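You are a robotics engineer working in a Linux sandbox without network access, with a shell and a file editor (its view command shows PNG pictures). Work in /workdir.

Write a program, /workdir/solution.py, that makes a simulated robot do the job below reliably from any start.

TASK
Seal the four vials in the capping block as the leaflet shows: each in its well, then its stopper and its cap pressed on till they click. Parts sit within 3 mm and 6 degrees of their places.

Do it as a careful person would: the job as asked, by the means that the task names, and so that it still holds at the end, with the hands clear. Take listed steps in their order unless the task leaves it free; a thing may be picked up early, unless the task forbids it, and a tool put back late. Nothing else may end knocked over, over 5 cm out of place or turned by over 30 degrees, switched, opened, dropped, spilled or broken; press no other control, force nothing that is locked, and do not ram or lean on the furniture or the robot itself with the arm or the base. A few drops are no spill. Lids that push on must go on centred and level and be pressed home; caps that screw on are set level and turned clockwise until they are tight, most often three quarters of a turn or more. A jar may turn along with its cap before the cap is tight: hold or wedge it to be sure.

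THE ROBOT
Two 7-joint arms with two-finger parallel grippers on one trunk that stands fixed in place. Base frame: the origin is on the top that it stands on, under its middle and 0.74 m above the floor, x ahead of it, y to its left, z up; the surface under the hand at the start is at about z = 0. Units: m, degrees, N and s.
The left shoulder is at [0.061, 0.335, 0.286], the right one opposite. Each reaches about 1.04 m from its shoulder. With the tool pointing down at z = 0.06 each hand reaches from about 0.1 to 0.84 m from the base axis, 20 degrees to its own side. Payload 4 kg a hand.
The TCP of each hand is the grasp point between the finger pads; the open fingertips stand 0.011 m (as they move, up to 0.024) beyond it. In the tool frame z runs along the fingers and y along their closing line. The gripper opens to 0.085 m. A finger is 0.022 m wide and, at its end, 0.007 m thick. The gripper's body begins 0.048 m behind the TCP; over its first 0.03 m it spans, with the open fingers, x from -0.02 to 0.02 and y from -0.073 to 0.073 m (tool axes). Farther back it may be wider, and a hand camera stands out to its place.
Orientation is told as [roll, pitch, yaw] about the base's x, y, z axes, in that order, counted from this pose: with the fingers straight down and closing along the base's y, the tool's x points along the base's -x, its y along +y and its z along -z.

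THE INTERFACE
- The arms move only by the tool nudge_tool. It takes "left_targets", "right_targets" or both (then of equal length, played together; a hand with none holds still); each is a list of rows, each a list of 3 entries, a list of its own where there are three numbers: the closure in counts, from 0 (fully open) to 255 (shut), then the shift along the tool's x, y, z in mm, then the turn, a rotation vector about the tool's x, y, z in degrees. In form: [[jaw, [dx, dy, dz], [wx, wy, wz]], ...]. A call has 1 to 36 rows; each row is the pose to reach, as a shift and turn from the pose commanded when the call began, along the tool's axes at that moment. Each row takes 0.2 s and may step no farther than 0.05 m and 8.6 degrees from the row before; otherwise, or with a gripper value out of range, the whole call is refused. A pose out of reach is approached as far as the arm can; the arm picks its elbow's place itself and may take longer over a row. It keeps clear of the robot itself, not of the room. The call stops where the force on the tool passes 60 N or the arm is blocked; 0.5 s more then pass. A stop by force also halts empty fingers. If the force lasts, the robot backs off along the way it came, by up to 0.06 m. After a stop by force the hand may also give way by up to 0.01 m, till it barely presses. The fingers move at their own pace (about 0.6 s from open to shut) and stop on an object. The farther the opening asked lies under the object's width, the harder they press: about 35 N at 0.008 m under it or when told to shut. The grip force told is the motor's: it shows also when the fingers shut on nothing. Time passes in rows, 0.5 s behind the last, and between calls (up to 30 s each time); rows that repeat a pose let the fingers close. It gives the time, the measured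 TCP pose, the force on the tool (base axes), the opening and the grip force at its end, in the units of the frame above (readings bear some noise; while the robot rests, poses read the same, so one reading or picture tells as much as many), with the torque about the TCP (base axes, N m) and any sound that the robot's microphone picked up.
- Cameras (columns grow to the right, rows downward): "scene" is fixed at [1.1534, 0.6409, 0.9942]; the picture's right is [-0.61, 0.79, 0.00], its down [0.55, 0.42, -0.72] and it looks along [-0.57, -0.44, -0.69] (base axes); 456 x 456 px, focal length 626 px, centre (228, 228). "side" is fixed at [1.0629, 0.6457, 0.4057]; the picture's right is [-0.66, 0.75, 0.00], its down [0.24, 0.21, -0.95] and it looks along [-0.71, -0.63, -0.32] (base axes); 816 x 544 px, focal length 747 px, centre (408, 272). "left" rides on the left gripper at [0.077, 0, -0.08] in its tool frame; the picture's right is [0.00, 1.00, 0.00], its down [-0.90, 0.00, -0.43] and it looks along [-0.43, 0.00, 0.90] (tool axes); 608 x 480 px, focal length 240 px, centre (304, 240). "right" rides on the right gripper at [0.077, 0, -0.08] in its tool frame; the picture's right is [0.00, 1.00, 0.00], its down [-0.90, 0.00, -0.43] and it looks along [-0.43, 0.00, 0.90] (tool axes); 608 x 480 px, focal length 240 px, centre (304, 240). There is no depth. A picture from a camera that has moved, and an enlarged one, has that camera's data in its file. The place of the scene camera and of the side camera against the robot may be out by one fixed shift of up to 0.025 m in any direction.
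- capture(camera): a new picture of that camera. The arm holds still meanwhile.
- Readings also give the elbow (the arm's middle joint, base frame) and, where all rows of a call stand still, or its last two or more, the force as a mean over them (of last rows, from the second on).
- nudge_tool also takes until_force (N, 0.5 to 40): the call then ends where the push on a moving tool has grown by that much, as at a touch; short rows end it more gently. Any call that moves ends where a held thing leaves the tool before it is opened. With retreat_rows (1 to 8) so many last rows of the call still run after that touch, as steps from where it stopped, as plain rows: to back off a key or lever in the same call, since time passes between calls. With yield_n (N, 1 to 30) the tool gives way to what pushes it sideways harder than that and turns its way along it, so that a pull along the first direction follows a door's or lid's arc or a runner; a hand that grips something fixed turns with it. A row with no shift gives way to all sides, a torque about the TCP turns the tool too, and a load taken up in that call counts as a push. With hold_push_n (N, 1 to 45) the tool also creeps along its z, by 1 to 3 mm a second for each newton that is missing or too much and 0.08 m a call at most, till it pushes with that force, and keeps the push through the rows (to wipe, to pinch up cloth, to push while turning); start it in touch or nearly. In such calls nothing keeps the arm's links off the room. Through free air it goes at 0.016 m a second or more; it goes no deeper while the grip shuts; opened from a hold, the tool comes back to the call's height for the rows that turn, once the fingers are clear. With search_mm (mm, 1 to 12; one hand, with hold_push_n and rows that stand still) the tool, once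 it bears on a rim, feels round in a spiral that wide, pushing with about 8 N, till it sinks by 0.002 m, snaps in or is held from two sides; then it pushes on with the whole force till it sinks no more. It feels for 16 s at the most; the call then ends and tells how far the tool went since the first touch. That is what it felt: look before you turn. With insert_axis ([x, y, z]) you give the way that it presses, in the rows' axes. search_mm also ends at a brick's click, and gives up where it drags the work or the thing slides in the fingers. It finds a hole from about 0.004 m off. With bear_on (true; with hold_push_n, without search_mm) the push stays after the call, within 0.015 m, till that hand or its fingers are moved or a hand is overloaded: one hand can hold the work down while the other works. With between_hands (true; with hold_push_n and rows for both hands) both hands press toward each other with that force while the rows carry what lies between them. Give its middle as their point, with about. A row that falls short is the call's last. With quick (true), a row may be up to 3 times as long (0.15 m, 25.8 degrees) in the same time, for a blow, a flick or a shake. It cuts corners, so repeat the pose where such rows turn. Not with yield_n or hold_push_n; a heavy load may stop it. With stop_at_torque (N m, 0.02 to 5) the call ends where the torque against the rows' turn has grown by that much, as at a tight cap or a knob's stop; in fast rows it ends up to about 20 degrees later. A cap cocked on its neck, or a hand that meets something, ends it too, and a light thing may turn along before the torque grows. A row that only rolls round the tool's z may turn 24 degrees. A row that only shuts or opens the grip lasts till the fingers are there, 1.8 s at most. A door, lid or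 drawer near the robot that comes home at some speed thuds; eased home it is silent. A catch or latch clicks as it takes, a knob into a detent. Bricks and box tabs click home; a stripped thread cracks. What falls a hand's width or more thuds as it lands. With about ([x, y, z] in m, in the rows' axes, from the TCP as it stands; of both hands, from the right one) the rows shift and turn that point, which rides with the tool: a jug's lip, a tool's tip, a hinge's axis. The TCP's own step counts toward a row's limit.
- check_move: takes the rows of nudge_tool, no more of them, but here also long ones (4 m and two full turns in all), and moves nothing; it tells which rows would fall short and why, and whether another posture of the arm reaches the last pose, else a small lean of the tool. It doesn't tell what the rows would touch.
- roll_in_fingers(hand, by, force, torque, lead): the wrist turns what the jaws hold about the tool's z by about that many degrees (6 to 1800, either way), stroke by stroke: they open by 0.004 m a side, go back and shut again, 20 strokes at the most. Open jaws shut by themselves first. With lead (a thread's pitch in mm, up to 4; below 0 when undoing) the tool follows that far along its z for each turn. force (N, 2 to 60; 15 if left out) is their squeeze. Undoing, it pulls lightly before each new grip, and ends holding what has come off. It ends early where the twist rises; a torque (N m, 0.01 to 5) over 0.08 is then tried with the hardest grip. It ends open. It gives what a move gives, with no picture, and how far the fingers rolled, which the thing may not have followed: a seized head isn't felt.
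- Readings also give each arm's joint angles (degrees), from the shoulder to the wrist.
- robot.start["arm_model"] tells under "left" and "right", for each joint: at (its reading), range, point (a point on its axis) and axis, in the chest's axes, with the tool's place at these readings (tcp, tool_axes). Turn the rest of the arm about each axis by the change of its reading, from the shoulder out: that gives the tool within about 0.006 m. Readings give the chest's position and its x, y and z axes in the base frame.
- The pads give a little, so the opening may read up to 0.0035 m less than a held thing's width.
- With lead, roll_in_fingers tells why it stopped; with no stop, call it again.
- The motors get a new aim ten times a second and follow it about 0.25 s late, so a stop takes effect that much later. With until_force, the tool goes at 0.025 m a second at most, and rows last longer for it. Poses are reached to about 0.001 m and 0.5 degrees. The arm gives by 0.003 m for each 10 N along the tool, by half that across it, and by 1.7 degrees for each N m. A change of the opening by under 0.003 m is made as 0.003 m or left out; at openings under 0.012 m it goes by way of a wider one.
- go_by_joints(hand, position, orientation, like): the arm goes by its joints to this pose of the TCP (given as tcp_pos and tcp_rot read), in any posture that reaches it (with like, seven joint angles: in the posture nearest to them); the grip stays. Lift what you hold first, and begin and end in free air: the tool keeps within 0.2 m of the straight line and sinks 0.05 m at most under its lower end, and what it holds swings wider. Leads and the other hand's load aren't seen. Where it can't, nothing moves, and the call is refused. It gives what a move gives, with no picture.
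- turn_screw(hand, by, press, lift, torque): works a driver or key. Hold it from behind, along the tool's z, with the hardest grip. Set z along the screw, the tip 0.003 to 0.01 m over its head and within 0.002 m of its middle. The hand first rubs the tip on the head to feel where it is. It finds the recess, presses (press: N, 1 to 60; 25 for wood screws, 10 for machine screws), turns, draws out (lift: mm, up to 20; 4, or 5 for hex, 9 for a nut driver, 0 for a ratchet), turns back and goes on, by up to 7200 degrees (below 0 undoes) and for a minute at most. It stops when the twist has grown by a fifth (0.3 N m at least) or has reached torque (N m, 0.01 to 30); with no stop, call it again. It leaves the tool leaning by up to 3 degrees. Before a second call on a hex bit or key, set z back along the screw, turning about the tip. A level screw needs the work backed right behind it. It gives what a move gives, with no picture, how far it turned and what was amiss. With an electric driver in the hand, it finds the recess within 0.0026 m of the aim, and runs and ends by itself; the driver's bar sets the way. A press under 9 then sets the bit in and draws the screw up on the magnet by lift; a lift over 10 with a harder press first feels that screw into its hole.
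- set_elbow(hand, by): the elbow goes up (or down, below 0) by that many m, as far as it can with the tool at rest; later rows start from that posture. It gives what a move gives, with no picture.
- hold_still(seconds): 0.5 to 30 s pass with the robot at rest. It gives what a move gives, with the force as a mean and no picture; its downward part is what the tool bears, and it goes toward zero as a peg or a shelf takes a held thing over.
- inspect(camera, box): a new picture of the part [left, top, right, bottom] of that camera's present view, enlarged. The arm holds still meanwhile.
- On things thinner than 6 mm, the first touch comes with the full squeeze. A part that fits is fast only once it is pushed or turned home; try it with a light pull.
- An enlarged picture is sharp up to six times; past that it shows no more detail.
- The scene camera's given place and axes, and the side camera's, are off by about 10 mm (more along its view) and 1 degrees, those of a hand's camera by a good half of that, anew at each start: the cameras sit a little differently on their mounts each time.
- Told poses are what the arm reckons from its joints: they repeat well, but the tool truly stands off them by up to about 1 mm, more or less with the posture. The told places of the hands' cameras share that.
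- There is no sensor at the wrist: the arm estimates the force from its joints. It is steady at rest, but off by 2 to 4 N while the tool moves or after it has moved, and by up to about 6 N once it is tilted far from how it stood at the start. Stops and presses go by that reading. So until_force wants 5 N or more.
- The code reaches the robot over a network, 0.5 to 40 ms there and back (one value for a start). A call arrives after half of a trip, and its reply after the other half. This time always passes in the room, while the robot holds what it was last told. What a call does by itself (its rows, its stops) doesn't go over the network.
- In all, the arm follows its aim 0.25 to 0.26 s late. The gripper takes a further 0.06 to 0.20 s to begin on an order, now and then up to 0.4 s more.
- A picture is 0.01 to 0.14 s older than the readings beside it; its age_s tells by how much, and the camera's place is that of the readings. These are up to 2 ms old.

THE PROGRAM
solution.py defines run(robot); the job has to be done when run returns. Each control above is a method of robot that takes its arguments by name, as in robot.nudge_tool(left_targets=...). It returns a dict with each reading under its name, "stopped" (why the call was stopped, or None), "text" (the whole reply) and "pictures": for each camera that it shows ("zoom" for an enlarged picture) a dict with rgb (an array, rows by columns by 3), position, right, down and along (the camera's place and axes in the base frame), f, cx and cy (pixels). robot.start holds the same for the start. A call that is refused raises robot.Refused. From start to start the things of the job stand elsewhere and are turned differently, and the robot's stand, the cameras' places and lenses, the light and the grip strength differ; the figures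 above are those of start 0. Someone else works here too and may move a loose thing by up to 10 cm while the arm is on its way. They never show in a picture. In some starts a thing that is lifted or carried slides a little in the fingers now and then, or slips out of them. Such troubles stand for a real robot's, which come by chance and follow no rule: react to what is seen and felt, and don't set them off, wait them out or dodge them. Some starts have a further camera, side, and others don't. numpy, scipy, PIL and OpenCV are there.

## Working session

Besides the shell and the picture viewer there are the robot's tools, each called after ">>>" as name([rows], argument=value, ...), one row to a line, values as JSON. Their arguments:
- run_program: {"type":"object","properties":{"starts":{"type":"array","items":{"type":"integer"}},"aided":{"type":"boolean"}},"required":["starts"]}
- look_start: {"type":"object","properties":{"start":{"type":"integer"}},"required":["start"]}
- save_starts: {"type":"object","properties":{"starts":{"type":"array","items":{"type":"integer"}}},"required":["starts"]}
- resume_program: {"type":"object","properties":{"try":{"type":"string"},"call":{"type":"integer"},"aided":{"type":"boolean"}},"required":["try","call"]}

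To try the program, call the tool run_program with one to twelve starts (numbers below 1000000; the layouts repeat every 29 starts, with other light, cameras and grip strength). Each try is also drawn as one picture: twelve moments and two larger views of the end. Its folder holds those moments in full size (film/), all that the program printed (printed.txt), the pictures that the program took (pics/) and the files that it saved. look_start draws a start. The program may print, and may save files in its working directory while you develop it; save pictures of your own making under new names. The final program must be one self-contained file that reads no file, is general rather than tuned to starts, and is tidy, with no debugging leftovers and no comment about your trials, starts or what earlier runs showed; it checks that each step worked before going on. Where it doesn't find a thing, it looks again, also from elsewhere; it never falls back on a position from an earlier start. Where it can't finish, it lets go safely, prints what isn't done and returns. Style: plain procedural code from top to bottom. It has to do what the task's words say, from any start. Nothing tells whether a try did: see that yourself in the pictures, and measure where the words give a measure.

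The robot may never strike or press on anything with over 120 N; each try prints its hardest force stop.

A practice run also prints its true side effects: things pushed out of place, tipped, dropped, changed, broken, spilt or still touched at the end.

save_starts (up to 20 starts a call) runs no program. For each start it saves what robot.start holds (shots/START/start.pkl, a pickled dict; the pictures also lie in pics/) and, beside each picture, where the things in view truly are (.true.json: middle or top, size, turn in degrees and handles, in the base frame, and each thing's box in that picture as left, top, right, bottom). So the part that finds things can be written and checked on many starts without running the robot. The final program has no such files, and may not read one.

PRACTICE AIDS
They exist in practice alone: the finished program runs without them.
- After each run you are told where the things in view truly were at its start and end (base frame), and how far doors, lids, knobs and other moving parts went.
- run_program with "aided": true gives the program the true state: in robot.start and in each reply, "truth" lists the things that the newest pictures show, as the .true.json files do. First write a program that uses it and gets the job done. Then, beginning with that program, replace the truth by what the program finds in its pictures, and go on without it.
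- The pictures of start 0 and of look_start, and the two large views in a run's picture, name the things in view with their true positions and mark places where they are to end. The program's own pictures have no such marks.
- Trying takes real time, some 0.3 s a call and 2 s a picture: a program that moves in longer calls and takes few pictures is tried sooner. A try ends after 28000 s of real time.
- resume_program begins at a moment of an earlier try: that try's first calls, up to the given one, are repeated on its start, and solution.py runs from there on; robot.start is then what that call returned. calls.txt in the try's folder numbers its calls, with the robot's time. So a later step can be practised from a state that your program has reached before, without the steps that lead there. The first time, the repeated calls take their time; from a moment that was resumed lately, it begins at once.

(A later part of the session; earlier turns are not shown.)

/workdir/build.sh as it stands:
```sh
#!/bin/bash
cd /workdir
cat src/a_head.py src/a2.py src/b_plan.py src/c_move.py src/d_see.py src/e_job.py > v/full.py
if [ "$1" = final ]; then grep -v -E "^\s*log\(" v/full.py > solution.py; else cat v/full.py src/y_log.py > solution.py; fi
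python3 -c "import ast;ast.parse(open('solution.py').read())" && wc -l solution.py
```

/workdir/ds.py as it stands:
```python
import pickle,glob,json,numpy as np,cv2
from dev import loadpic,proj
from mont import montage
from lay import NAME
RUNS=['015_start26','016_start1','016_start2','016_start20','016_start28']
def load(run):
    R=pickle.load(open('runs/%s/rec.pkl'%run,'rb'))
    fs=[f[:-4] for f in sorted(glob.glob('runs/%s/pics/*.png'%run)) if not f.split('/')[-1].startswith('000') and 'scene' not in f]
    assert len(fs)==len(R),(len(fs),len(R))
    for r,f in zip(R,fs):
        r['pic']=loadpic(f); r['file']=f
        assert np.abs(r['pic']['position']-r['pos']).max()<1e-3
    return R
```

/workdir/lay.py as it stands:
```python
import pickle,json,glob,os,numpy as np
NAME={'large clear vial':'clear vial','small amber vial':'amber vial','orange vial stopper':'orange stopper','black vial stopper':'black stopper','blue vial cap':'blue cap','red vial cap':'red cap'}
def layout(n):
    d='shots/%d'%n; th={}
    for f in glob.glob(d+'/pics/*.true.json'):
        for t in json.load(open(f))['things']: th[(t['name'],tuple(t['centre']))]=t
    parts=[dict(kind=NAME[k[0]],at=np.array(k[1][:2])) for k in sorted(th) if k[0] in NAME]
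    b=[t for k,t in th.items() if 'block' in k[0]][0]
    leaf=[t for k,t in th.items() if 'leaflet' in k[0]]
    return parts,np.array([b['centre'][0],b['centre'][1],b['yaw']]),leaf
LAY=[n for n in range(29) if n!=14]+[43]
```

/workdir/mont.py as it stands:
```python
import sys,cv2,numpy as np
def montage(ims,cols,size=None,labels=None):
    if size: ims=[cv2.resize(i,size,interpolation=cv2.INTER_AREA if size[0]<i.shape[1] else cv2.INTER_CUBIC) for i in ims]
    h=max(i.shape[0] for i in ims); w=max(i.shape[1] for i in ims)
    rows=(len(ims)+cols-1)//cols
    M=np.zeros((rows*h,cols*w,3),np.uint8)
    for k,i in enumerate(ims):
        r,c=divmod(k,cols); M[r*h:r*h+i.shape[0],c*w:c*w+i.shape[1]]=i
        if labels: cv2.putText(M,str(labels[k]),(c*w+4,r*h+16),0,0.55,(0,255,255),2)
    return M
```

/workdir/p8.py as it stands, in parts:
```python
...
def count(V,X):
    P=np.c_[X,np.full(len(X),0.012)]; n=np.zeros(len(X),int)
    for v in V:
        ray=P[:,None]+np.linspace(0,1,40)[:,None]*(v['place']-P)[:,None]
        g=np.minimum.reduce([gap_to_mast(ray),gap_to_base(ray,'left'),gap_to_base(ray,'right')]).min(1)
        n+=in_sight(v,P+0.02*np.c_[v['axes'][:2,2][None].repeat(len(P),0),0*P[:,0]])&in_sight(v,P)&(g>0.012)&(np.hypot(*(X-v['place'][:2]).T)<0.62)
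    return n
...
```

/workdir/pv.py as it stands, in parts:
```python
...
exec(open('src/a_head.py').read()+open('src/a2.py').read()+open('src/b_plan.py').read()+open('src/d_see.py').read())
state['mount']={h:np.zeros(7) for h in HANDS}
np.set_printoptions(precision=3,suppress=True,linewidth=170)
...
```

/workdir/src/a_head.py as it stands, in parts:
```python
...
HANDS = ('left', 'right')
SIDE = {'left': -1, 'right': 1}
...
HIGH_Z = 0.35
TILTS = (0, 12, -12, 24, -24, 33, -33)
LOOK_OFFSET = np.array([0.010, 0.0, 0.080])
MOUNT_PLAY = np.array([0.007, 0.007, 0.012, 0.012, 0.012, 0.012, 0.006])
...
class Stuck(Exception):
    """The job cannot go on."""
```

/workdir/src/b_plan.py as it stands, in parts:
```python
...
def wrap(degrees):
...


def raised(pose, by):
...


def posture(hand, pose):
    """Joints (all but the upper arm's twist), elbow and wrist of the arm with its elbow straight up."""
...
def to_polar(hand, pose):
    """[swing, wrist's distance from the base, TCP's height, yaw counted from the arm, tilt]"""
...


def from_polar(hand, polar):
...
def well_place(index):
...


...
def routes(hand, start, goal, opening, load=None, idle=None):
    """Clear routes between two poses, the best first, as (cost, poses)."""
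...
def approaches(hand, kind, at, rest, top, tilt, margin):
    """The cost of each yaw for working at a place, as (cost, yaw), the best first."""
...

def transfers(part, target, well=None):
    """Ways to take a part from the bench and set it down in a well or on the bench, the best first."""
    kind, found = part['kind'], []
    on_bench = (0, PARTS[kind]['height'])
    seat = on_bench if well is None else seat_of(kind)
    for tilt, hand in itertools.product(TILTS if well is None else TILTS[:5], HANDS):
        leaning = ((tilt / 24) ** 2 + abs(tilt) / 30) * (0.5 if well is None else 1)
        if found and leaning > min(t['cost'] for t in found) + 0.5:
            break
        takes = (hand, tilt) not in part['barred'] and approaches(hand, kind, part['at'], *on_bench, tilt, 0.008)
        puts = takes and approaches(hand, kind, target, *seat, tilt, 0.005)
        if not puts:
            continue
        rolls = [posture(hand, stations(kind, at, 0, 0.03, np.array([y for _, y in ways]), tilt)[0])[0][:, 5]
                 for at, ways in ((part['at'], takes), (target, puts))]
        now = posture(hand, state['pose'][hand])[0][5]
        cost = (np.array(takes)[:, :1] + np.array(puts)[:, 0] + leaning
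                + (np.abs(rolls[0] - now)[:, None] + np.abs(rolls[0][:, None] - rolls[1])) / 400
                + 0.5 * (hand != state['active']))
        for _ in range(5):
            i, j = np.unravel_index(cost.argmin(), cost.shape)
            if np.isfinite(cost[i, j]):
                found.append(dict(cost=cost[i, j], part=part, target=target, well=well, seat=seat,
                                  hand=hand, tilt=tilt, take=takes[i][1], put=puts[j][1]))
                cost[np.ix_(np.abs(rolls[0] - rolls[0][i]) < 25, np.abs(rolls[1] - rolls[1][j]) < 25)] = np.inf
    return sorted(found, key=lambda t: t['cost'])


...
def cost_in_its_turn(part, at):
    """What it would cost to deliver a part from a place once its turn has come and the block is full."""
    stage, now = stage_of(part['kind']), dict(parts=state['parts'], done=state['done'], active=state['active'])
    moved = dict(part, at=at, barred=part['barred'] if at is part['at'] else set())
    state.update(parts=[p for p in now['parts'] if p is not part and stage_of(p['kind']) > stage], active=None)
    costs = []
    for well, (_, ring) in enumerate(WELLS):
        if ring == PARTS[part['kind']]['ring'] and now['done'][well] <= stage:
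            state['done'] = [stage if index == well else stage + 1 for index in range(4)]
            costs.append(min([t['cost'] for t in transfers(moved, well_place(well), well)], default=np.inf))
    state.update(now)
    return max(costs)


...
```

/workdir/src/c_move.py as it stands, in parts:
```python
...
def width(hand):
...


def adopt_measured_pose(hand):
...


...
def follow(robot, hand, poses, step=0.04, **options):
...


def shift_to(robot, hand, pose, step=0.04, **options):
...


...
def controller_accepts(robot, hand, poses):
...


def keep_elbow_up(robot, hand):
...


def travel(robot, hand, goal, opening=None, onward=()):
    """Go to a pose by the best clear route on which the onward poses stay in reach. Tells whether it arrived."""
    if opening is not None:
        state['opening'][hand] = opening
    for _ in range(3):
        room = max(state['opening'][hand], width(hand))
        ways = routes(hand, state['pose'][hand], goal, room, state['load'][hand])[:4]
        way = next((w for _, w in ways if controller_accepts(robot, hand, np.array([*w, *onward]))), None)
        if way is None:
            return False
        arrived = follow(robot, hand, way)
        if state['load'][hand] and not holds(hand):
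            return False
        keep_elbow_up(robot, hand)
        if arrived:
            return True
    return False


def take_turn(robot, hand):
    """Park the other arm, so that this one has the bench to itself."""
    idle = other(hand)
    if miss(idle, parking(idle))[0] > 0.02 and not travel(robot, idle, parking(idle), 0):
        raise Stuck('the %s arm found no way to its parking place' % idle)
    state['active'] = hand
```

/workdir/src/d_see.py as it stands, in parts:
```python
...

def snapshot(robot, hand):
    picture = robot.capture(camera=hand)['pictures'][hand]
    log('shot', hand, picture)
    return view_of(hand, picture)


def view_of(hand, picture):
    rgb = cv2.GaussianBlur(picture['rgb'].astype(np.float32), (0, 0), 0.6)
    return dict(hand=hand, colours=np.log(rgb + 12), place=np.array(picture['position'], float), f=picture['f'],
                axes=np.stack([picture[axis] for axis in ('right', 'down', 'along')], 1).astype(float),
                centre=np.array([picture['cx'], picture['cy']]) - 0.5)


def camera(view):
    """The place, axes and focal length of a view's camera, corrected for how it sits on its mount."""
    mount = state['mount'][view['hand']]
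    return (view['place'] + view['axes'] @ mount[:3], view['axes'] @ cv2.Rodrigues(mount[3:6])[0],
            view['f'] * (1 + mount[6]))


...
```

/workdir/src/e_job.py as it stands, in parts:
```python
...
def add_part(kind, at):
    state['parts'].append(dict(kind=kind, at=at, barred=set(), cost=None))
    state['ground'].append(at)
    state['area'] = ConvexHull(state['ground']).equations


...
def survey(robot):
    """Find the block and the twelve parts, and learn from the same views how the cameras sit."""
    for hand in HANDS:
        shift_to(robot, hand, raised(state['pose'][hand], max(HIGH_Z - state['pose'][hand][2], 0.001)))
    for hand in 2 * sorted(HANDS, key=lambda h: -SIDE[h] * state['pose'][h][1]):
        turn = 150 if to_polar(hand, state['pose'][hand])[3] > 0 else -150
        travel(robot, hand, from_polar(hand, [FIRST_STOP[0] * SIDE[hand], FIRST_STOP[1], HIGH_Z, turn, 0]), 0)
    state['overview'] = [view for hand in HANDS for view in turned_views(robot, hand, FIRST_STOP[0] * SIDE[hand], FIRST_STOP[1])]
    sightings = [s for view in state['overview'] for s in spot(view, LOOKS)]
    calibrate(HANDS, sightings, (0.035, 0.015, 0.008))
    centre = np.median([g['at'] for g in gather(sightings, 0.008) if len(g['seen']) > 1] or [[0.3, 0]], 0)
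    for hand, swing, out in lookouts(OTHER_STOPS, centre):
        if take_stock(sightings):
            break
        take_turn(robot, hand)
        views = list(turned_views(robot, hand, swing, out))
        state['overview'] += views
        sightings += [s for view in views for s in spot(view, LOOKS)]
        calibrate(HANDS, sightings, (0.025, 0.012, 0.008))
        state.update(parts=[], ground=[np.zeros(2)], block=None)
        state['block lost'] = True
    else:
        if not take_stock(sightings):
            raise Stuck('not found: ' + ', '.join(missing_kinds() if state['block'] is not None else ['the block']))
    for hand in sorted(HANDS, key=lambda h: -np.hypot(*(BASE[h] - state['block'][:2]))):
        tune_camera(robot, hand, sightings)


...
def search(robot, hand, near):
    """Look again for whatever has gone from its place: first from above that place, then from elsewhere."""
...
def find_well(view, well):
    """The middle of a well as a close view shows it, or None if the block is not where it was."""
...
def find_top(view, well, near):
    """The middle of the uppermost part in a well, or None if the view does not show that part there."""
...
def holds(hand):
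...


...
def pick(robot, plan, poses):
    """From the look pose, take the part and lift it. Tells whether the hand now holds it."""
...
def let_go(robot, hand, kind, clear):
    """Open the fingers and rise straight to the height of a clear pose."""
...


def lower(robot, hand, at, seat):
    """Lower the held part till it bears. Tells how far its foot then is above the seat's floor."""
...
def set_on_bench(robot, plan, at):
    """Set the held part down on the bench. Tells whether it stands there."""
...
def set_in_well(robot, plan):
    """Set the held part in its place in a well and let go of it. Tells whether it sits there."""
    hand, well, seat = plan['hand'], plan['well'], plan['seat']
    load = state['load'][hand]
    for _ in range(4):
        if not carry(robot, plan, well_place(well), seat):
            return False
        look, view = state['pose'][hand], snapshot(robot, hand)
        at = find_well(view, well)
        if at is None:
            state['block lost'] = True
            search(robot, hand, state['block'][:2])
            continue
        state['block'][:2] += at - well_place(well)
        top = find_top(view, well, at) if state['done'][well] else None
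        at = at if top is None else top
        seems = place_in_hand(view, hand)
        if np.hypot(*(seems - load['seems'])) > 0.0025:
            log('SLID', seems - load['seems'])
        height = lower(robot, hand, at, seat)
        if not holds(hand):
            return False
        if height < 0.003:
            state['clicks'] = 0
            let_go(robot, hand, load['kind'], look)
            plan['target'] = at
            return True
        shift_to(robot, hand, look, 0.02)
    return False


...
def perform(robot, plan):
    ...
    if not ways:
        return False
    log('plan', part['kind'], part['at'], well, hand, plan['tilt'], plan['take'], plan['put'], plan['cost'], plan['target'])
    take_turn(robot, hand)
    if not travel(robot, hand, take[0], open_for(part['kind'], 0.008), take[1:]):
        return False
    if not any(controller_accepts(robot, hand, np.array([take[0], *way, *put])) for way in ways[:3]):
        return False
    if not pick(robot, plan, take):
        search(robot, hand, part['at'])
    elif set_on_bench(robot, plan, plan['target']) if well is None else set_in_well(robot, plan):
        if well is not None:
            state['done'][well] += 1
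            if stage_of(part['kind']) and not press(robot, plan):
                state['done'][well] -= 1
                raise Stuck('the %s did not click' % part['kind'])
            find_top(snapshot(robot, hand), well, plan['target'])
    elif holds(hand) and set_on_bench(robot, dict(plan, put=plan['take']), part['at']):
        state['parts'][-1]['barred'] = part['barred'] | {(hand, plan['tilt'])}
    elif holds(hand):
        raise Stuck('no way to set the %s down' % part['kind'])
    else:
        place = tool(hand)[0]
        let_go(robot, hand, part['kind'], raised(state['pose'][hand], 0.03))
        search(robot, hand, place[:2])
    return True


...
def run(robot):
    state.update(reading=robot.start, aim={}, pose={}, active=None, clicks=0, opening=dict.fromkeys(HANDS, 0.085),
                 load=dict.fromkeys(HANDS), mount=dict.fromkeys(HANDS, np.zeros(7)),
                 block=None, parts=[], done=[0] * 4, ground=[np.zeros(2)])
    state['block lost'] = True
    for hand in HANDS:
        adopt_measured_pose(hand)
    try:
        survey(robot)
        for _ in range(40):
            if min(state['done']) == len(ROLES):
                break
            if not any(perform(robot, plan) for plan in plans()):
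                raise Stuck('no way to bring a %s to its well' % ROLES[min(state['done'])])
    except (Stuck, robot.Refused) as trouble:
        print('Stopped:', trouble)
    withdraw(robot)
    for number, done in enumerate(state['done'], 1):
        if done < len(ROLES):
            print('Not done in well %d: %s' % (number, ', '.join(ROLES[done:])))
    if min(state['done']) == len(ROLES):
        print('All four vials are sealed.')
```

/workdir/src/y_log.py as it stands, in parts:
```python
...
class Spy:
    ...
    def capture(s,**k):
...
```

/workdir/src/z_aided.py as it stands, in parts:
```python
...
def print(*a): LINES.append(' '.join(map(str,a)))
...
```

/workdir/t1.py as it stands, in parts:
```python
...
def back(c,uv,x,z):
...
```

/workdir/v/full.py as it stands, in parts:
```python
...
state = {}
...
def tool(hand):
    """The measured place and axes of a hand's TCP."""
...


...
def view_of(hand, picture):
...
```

```bash
cd /workdir && cat > p7.py <<'E'
from pv import *
for run in ['019_start31']:
    R=load(run)
    for h in HANDS:
        for k,r in list(enumerate(R)):
            if r['hand']!=h or k>60 or k%2: continue
            v=view_of(h,r['pic']); pl,ax=r['tool']
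            rot=Rotation.from_matrix(ax.T@v['axes']).as_rotvec(degrees=True)
            print(h,k,(v['place']-pl-ax@[.077,0,-.08])*1000,pl.round(3),rot.round(2))
E
python3 p7.py; cat runs/019_start31/pics/034_right.json
```

```text
left 0 [ 0.014 -0.294  0.064] [0.348 0.214 0.35 ] [-20.08 -20.01  88.31]
left 2 [ 0.082 -0.469 -0.165] [0.347 0.214 0.35 ] [-19.96 -20.05  88.31]
left 4 [-0.163 -0.577  0.135] [0.347 0.214 0.35 ] [-20.02 -19.93  88.33]
left 16 [-0.07  -0.418  0.066] [0.142 0.066 0.16 ] [-20.03 -20.01  88.31]
left 18 [-0.146 -0.293 -0.1  ] [ 0.118 -0.068  0.159] [-19.97 -20.03  88.34]
left 20 [ 0.112 -0.382  0.255] [0.036 0.464 0.162] [-19.97 -19.93  88.41]
left 22 [ 0.162 -0.472  0.067] [0.049 0.433 0.06 ] [-20.08 -19.98  88.4 ]
left 24 [ 0.067 -0.143  0.035] [0.339 0.04  0.122] [-19.99 -19.95  88.35]
left 26 [ 0.012 -0.351 -0.2  ] [ 0.112 -0.058  0.106] [-19.94 -20.03  88.27]
left 42 [-0.357 -0.517  0.167] [0.361 0.406 0.149] [-19.97 -19.98  88.29]
left 44 [-0.217 -0.396  0.17 ] [0.371 0.407 0.052] [-20.01 -19.93  88.31]
left 46 [-0.021 -0.306  0.098] [0.131 0.    0.106] [-20.03 -20.07  88.34]
left 48 [-0.238 -0.426  0.235] [0.28  0.088 0.046] [-20.03 -20.05  88.33]
left 50 [ 0.14  -0.31  -0.065] [ 0.127 -0.068  0.174] [-20.04 -20.02  88.33]
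right 6 [ 1.071 -0.973  0.   ] [ 0.348 -0.214  0.351] [-19.97 -19.99  88.29]
right 8 [ 1.117 -0.734 -0.195] [ 0.348 -0.214  0.35 ] [-20.03 -19.96  88.29]
right 10 [ 1.205 -0.907  0.   ] [ 0.347 -0.213  0.351] [-19.95 -19.94  88.36]
right 12 [ 1.082 -0.594 -0.165] [0.141 0.066 0.16 ] [-19.98 -19.96  88.32]
right 14 [ 1.028 -0.884  0.032] [ 0.117 -0.068  0.16 ] [-20.06 -19.93  88.39]
right 28 [ 0.858 -0.744  0.1  ] [0.243 0.009 0.15 ] [-19.98 -19.92  88.32]
right 30 [ 1.371 -1.022  0.005] [0.248 0.018 0.052] [-19.93 -19.92  88.39]
right 32 [ 1.23  -1.01   0.135] [0.143 0.065 0.107] [-19.96 -19.93  88.33]
right 34 [ 1.242 -0.814  0.079] [0.2   0.348 0.122] [-20.03 -19.96  88.32]
right 36 [ 0.829 -0.745 -0.234] [0.171 0.209 0.35 ] [-19.97 -19.97  88.33]
right 38 [ 0.887 -0.913 -0.258] [0.26  0.356 0.122] [-20.01 -19.92  88.31]
right 40 [ 1.266 -0.855  0.132] [0.145 0.108 0.102] [-19.99 -19.92  88.36]
right 52 [ 1.333 -1.139 -0.1  ] [0.24  0.188 0.093] [-19.95 -19.92  88.37]
right 54 [ 1.109 -0.787 -0.1  ] [0.245 0.196 0.03 ] [-19.95 -19.94  88.32]
right 56 [ 0.931 -0.775  0.066] [0.155 0.131 0.174] [-20.03 -19.87  88.33]
right 58 [ 0.9   -0.779  0.069] [0.022 0.14  0.046] [-20.   -19.93  88.35]
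right 60 [ 1.227 -0.903 -0.002] [0.14  0.055 0.156] [-19.95 -19.91  88.35]
{"position": [0.2725, -0.2049, 0.4306], "right": [0.1395, 0.9902, 0.003], "down": [0.8937, -0.1272, 0.4302], "along": [0.4264, -0.0574, -0.9027], "f": 240.3, "cx": 304.0, "cy": 240.0, "age_s": 0.033}
```

```bash
cd /workdir && cat > t10.py <<'E'
import pickle,glob,numpy as np
exec(open('v/full.py').read())
np.set_printoptions(precision=1,suppress=True,linewidth=200)
for n in sorted(int(d.split('/')[1]) for d in glob.glob('shots/*/start.pkl'))[::3]:
    s=pickle.load(open(f'shots/{n}/start.pkl','rb'))
    state.update(reading=s,aim={},pose={})
    print(n,[((np.array(s['pictures'][h]['position'])-tool(h)[0])@tool(h)[1]*1000) for h in HANDS])
E
python3 t10.py; cat t9.py | head -30; cat lg.sh mrun.py
```

```text
0 [array([ 77.1,   0.5, -80.4]), array([ 78.4,  -0.1, -79.8])]
3 [array([ 77.3,   0.1, -80.1]), array([ 77.9,  -0.8, -79.8])]
6 [array([ 76.7,  -0.4, -79.9]), array([ 75.4,   0.4, -79.9])]
9 [array([ 77.3,  -0.3, -80.2]), array([ 76.8,  -1.6, -80. ])]
12 [array([ 76.6,  -0.2, -80.4]), array([ 75.5,   0.1, -79.9])]
16 [array([ 77.1,  -0.4, -79.9]), array([ 75.7,  -0.3, -79.9])]
19 [array([ 76.6,   0.3, -80.2]), array([ 77.2,   1.1, -79.8])]
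22 [array([ 76.5,   0.3, -80.2]), array([ 77.5,   1.7, -79.7])]
25 [array([ 76.3,   0.3, -80. ]), array([ 77.5,   1.5, -80. ])]
28 [array([ 76.5,   0.2, -80.4]), array([ 76.9,   1.4, -79.8])]
31 [array([ 76.9,  -0.4, -80.1]), array([ 75.8,  -0.9, -79.7])]
import time,sys
exec(''.join(open('src/%s.py'%f).read() for f in('a_head','a2','b_plan','d_see')))
from lay import *
np.set_printoptions(precision=2,suppress=True,linewidth=170)
in_sight=lambda v,p: np.ones(len(p),bool)
sample=lambda v,p: p*0
def setup(n):
    parts,block,leaf=layout(n)
    for p in parts: p['barred']=set()
    state.update(parts=parts,block=block,done=[0]*4,pose={h:parking(h) for h in HANDS},active=None,overview=[0,0])
    cor=[block[:2]+turn_z(block[2])[:2,:2]@(BLOCK_HALF*[a,b]) for a in(-1,1) for b in(-1,1)]
    state['area']=ConvexHull([p['at'] for p in parts]+cor+[[0,0]]).equations
if __name__=='__main__':
  for n in [int(a) for a in sys.argv[1:]] or LAY:
    setup(n); t0=time.time(); out=[]; cs=[]
    for p in state['parts']:
        c=cost_in_its_turn(p,p['at']); cs.append(c)
        if c>4.5:
            R=relays(p); out.append('%s%s %.1f'%(p['kind'],p['at'],c)+(' relay %.1f %s%d to %s'%(R[0]['cost'],R[0]['hand'][0],R[0]['tilt'],R[0]['target']) if R else ' NO RELAY'))
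    print(n,'%.0fs'%(time.time()-t0),'block',state['block'],'min %.1f med %.1f'%(min(cs),np.median(cs)),'spots',len(free_spots('clear vial')),''.join('\n     '+o for o in out),flush=True)
#!/bin/bash
sed 's/stopped in row.*tool got/STOP/' $1/log.txt | cut -c1-${2:-190}
import cv2,glob,sys
from mont import *
fs=[f for f in sorted(glob.glob(sys.argv[1]+'/pics/*.png')) if not f.split('/')[-1].startswith('000')]
a=int(sys.argv[2]) if len(sys.argv)>2 else 0; b=int(sys.argv[3]) if len(sys.argv)>3 else 99
cols=int(sys.argv[4]) if len(sys.argv)>4 else 4
fs=fs[a:b]
w=1600//cols
cv2.imwrite('v/c.png',montage([cv2.imread(f) for f in fs],cols,size=(w,w*3//4),labels=[f.split('/')[-1][:-4] for f in fs]))
```

```bash
cd /workdir && python3 - <<'E'
import re
def sub(f,a,b,n=1):
    s=open(f).read(); assert s.count(a)>=1,(f,a); open(f,'w').write(s.replace(a,b) if n==0 else s.replace(a,b,n))
sub('src/a_head.py',"LOOK_OFFSET =","CAMERA_PLACE = np.array([0.077, 0.0, -0.080])\nLOOK_OFFSET =")
s=open('src/d_see.py').read()
a=s.index('def snapshot'); b=s.index('def camera(')
s=s[:a]+'''def snapshot(robot, hand):
    """A new view from a hand's camera. Its place is taken from the TCP's, so that eye and hand share one frame."""
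    state['reading'] = robot.capture(camera=hand)
    picture, (place, axes) = state['reading']['pictures'][hand], tool(hand)
    log('shot', hand, picture)
    rgb = cv2.GaussianBlur(picture['rgb'].astype(np.float32), (0, 0), 0.6)
    return dict(hand=hand, colours=np.log(rgb + 12), place=place + axes @ CAMERA_PLACE, f=picture['f'],
                axes=np.stack([picture[axis] for axis in ('right', 'down', 'along')], 1).astype(float),
                centre=np.array([picture['cx'], picture['cy']]) - 0.5)


'''+s[b:]
open('src/d_see.py','w').write(s)

s=open('src/c_move.py').read()
a=s.index('def travel'); b=s.index('def take_turn')
s=s[:a]+'''def joints_off(hand, pose):
    """The seven joint angles that the plans assume for an untilted pose, and how far the arm's are from them."""
    swing, lean, bend, _, pitch, roll = posture(hand, pose)[0]
    joints = np.array([SIDE[hand] * swing, lean, 0, bend, 0, pitch, -SIDE[hand] * roll])
    return joints, np.abs(joints - state['reading'][hand + '_joint angles'])


def untwist(robot, hand):
    """If the arm has got into another posture than the plans assume, bring it back. Tells whether it moved."""
    pose = state['pose'][hand]
    log('joints', hand, np.array(state['reading'][hand + '_joint angles']), joints_off(hand, pose)[0])
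    if joints_off(hand, pose)[1][[0, 1, 2, 6]].max() < 50:
        return False
    shift_to(robot, hand, raised(pose, max(HIGH_Z + 0.04 - pose[2], 0.001)))
    if state['pose'][hand][2] > HIGH_Z:
        goal = from_polar(hand, [0, 0.33, HIGH_Z + 0.04, np.clip(to_polar(hand, pose)[3], -120, 120), 0])
        try:
            state['reading'] = robot.go_by_joints(hand=hand, position=goal[:3].tolist(),
                                                  orientation=[0, 0, float(wrap(goal[3]))],
                                                  like=joints_off(hand, goal)[0].tolist())
        except robot.Refused as refusal:
            print('The %s arm keeps its posture: %s' % (hand, refusal))
        adopt_measured_pose(hand)
        log('untwisted', hand, state['reading']['time_s'], np.array(state['reading'][hand + '_joint angles']))
    return True


def travel(robot, hand, goal, opening=None, onward=()):
    """Go to a pose by the best clear route on which the onward poses stay in reach. Tells whether it arrived."""
    if opening is not None:
        state['opening'][hand] = opening
    for _ in range(3):
        room = max(state['opening'][hand], width(hand))
        ways = routes(hand, state['pose'][hand], goal, room, state['load'][hand])[:4]
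        way = next((w for _, w in ways if controller_accepts(robot, hand, np.array([*w, *onward]))), None)
        if way is None and not (ways and untwist(robot, hand)):
            return False
        arrived = way is not None and follow(robot, hand, way)
        if state['load'][hand] and not holds(hand):
            return False
        keep_elbow_up(robot, hand)
        if arrived:
            return True
    return False


'''+s[b:]
open('src/c_move.py','w').write(s)

sub('src/b_plan.py',"""        takes = (hand, tilt) not in part['barred'] and approaches(hand, kind, part['at'], *on_bench, tilt, 0.008)""",
"""        takes = approaches(hand, kind, part['at'], *on_bench, tilt, 0.008)""")
sub('src/b_plan.py',"""                + 0.5 * (hand != state['active']))""",
"""                + 0.5 * (hand != state['active']) + 1.5 * failures(part['at'], hand, tilt))""")
sub('src/b_plan.py',"""def transfers(""","""def failures(at, hand, tilt):
    \"\"\"How often a transfer from this place has gone wrong with this hand and tilt.\"\"\"
    return sum(np.hypot(*(at - where)) < 0.01 and how == (hand, tilt) for where, how in state['failures'])


def transfers(""")
sub('src/b_plan.py',"""    moved = dict(part, at=at, barred=part['barred'] if at is part['at'] else set())
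""","""    moved = dict(part, at=at)
""")
sub('src/e_job.py',"barred=set(), ","")
sub('src/e_job.py',"""    if not pick(robot, plan, take):
        search""","""    state['failures'].append((part['at'], (hand, plan['tilt'])))
    if not pick(robot, plan, take):
        search""")
sub('src/e_job.py',"""    elif holds(hand) and set_on_bench(robot, dict(plan, put=plan['take']), part['at']):
        state['parts'][-1]['barred'] = part['barred'] | {(hand, plan['tilt'])}
    elif holds(hand):
        raise Stuck('no way to set the %s down' % part['kind'])
""","""    elif holds(hand) and set_on_bench(robot, dict(plan, put=plan['take']), part['at']):
        pass
    elif holds(hand):
        raise Stuck('no way to set the %s down' % part['kind'])
""")
sub('src/e_job.py',"ground=[np.zeros(2)])\n    state['block lost'] = True\n    for hand","ground=[np.zeros(2)], failures=[])\n    state['block lost'] = True\n    for hand")
sub('src/e_job.py',"""        at = find_well(view, well)
        if at is None:
            state['block lost'] = True
            search(robot, hand, state['block'][:2])
            continue
        state['block'][:2] += at - well_place(well)
        top = find_top(view, well, at) if state['done'][well] else None
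        at = at if top is None else top
""","""        at = find_well(view, well)
        if at is not None:
            state['block'][:2] += at - well_place(well)
        top = find_top(view, well, well_place(well)) if state['done'][well] else None
        at = at if top is None else top
        if at is None:
            state['block lost'] = True
            search(robot, hand, state['block'][:2])
            continue
""")
sub('src/e_job.py',"""        height = lower(robot, hand, at, seat)""","""        state['clicks'] = 0
        height = lower(robot, hand, at, seat)""")
sub('src/e_job.py',"""            state['clicks'] = 0
            let_go(robot, hand, load['kind'], look)""","""            let_go(robot, hand, load['kind'], look)""")
sub('src/e_job.py',"""    for hand in 2 * sorted(HANDS, key=lambda h: -SIDE[h] * state['pose'][h][1]):
""","""    for hand in 2 * sorted(HANDS, key=lambda h: -SIDE[h] * state['pose'][h][1]):
        untwist(robot, hand)
""")
sub('t9.py',"active=None,","active=None,failures=[],")
sub('pv.py',"state['mount']={h","""def view_of(hand,r):
    picture=r['pic']; place,axes=r['tool']
    rgb = cv2.GaussianBlur(picture['rgb'].astype(np.float32), (0, 0), 0.6)
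    return dict(hand=hand, colours=np.log(rgb + 12), place=place + axes @ CAMERA_PLACE, f=picture['f'],
                axes=np.stack([picture[axis] for axis in ('right', 'down', 'along')], 1).astype(float),
                centre=np.array([picture['cx'], picture['cy']]) - 0.5)
log=lambda *a:None
state['mount']={h""")
E
./build.sh
```

```text
1242 solution.py
```

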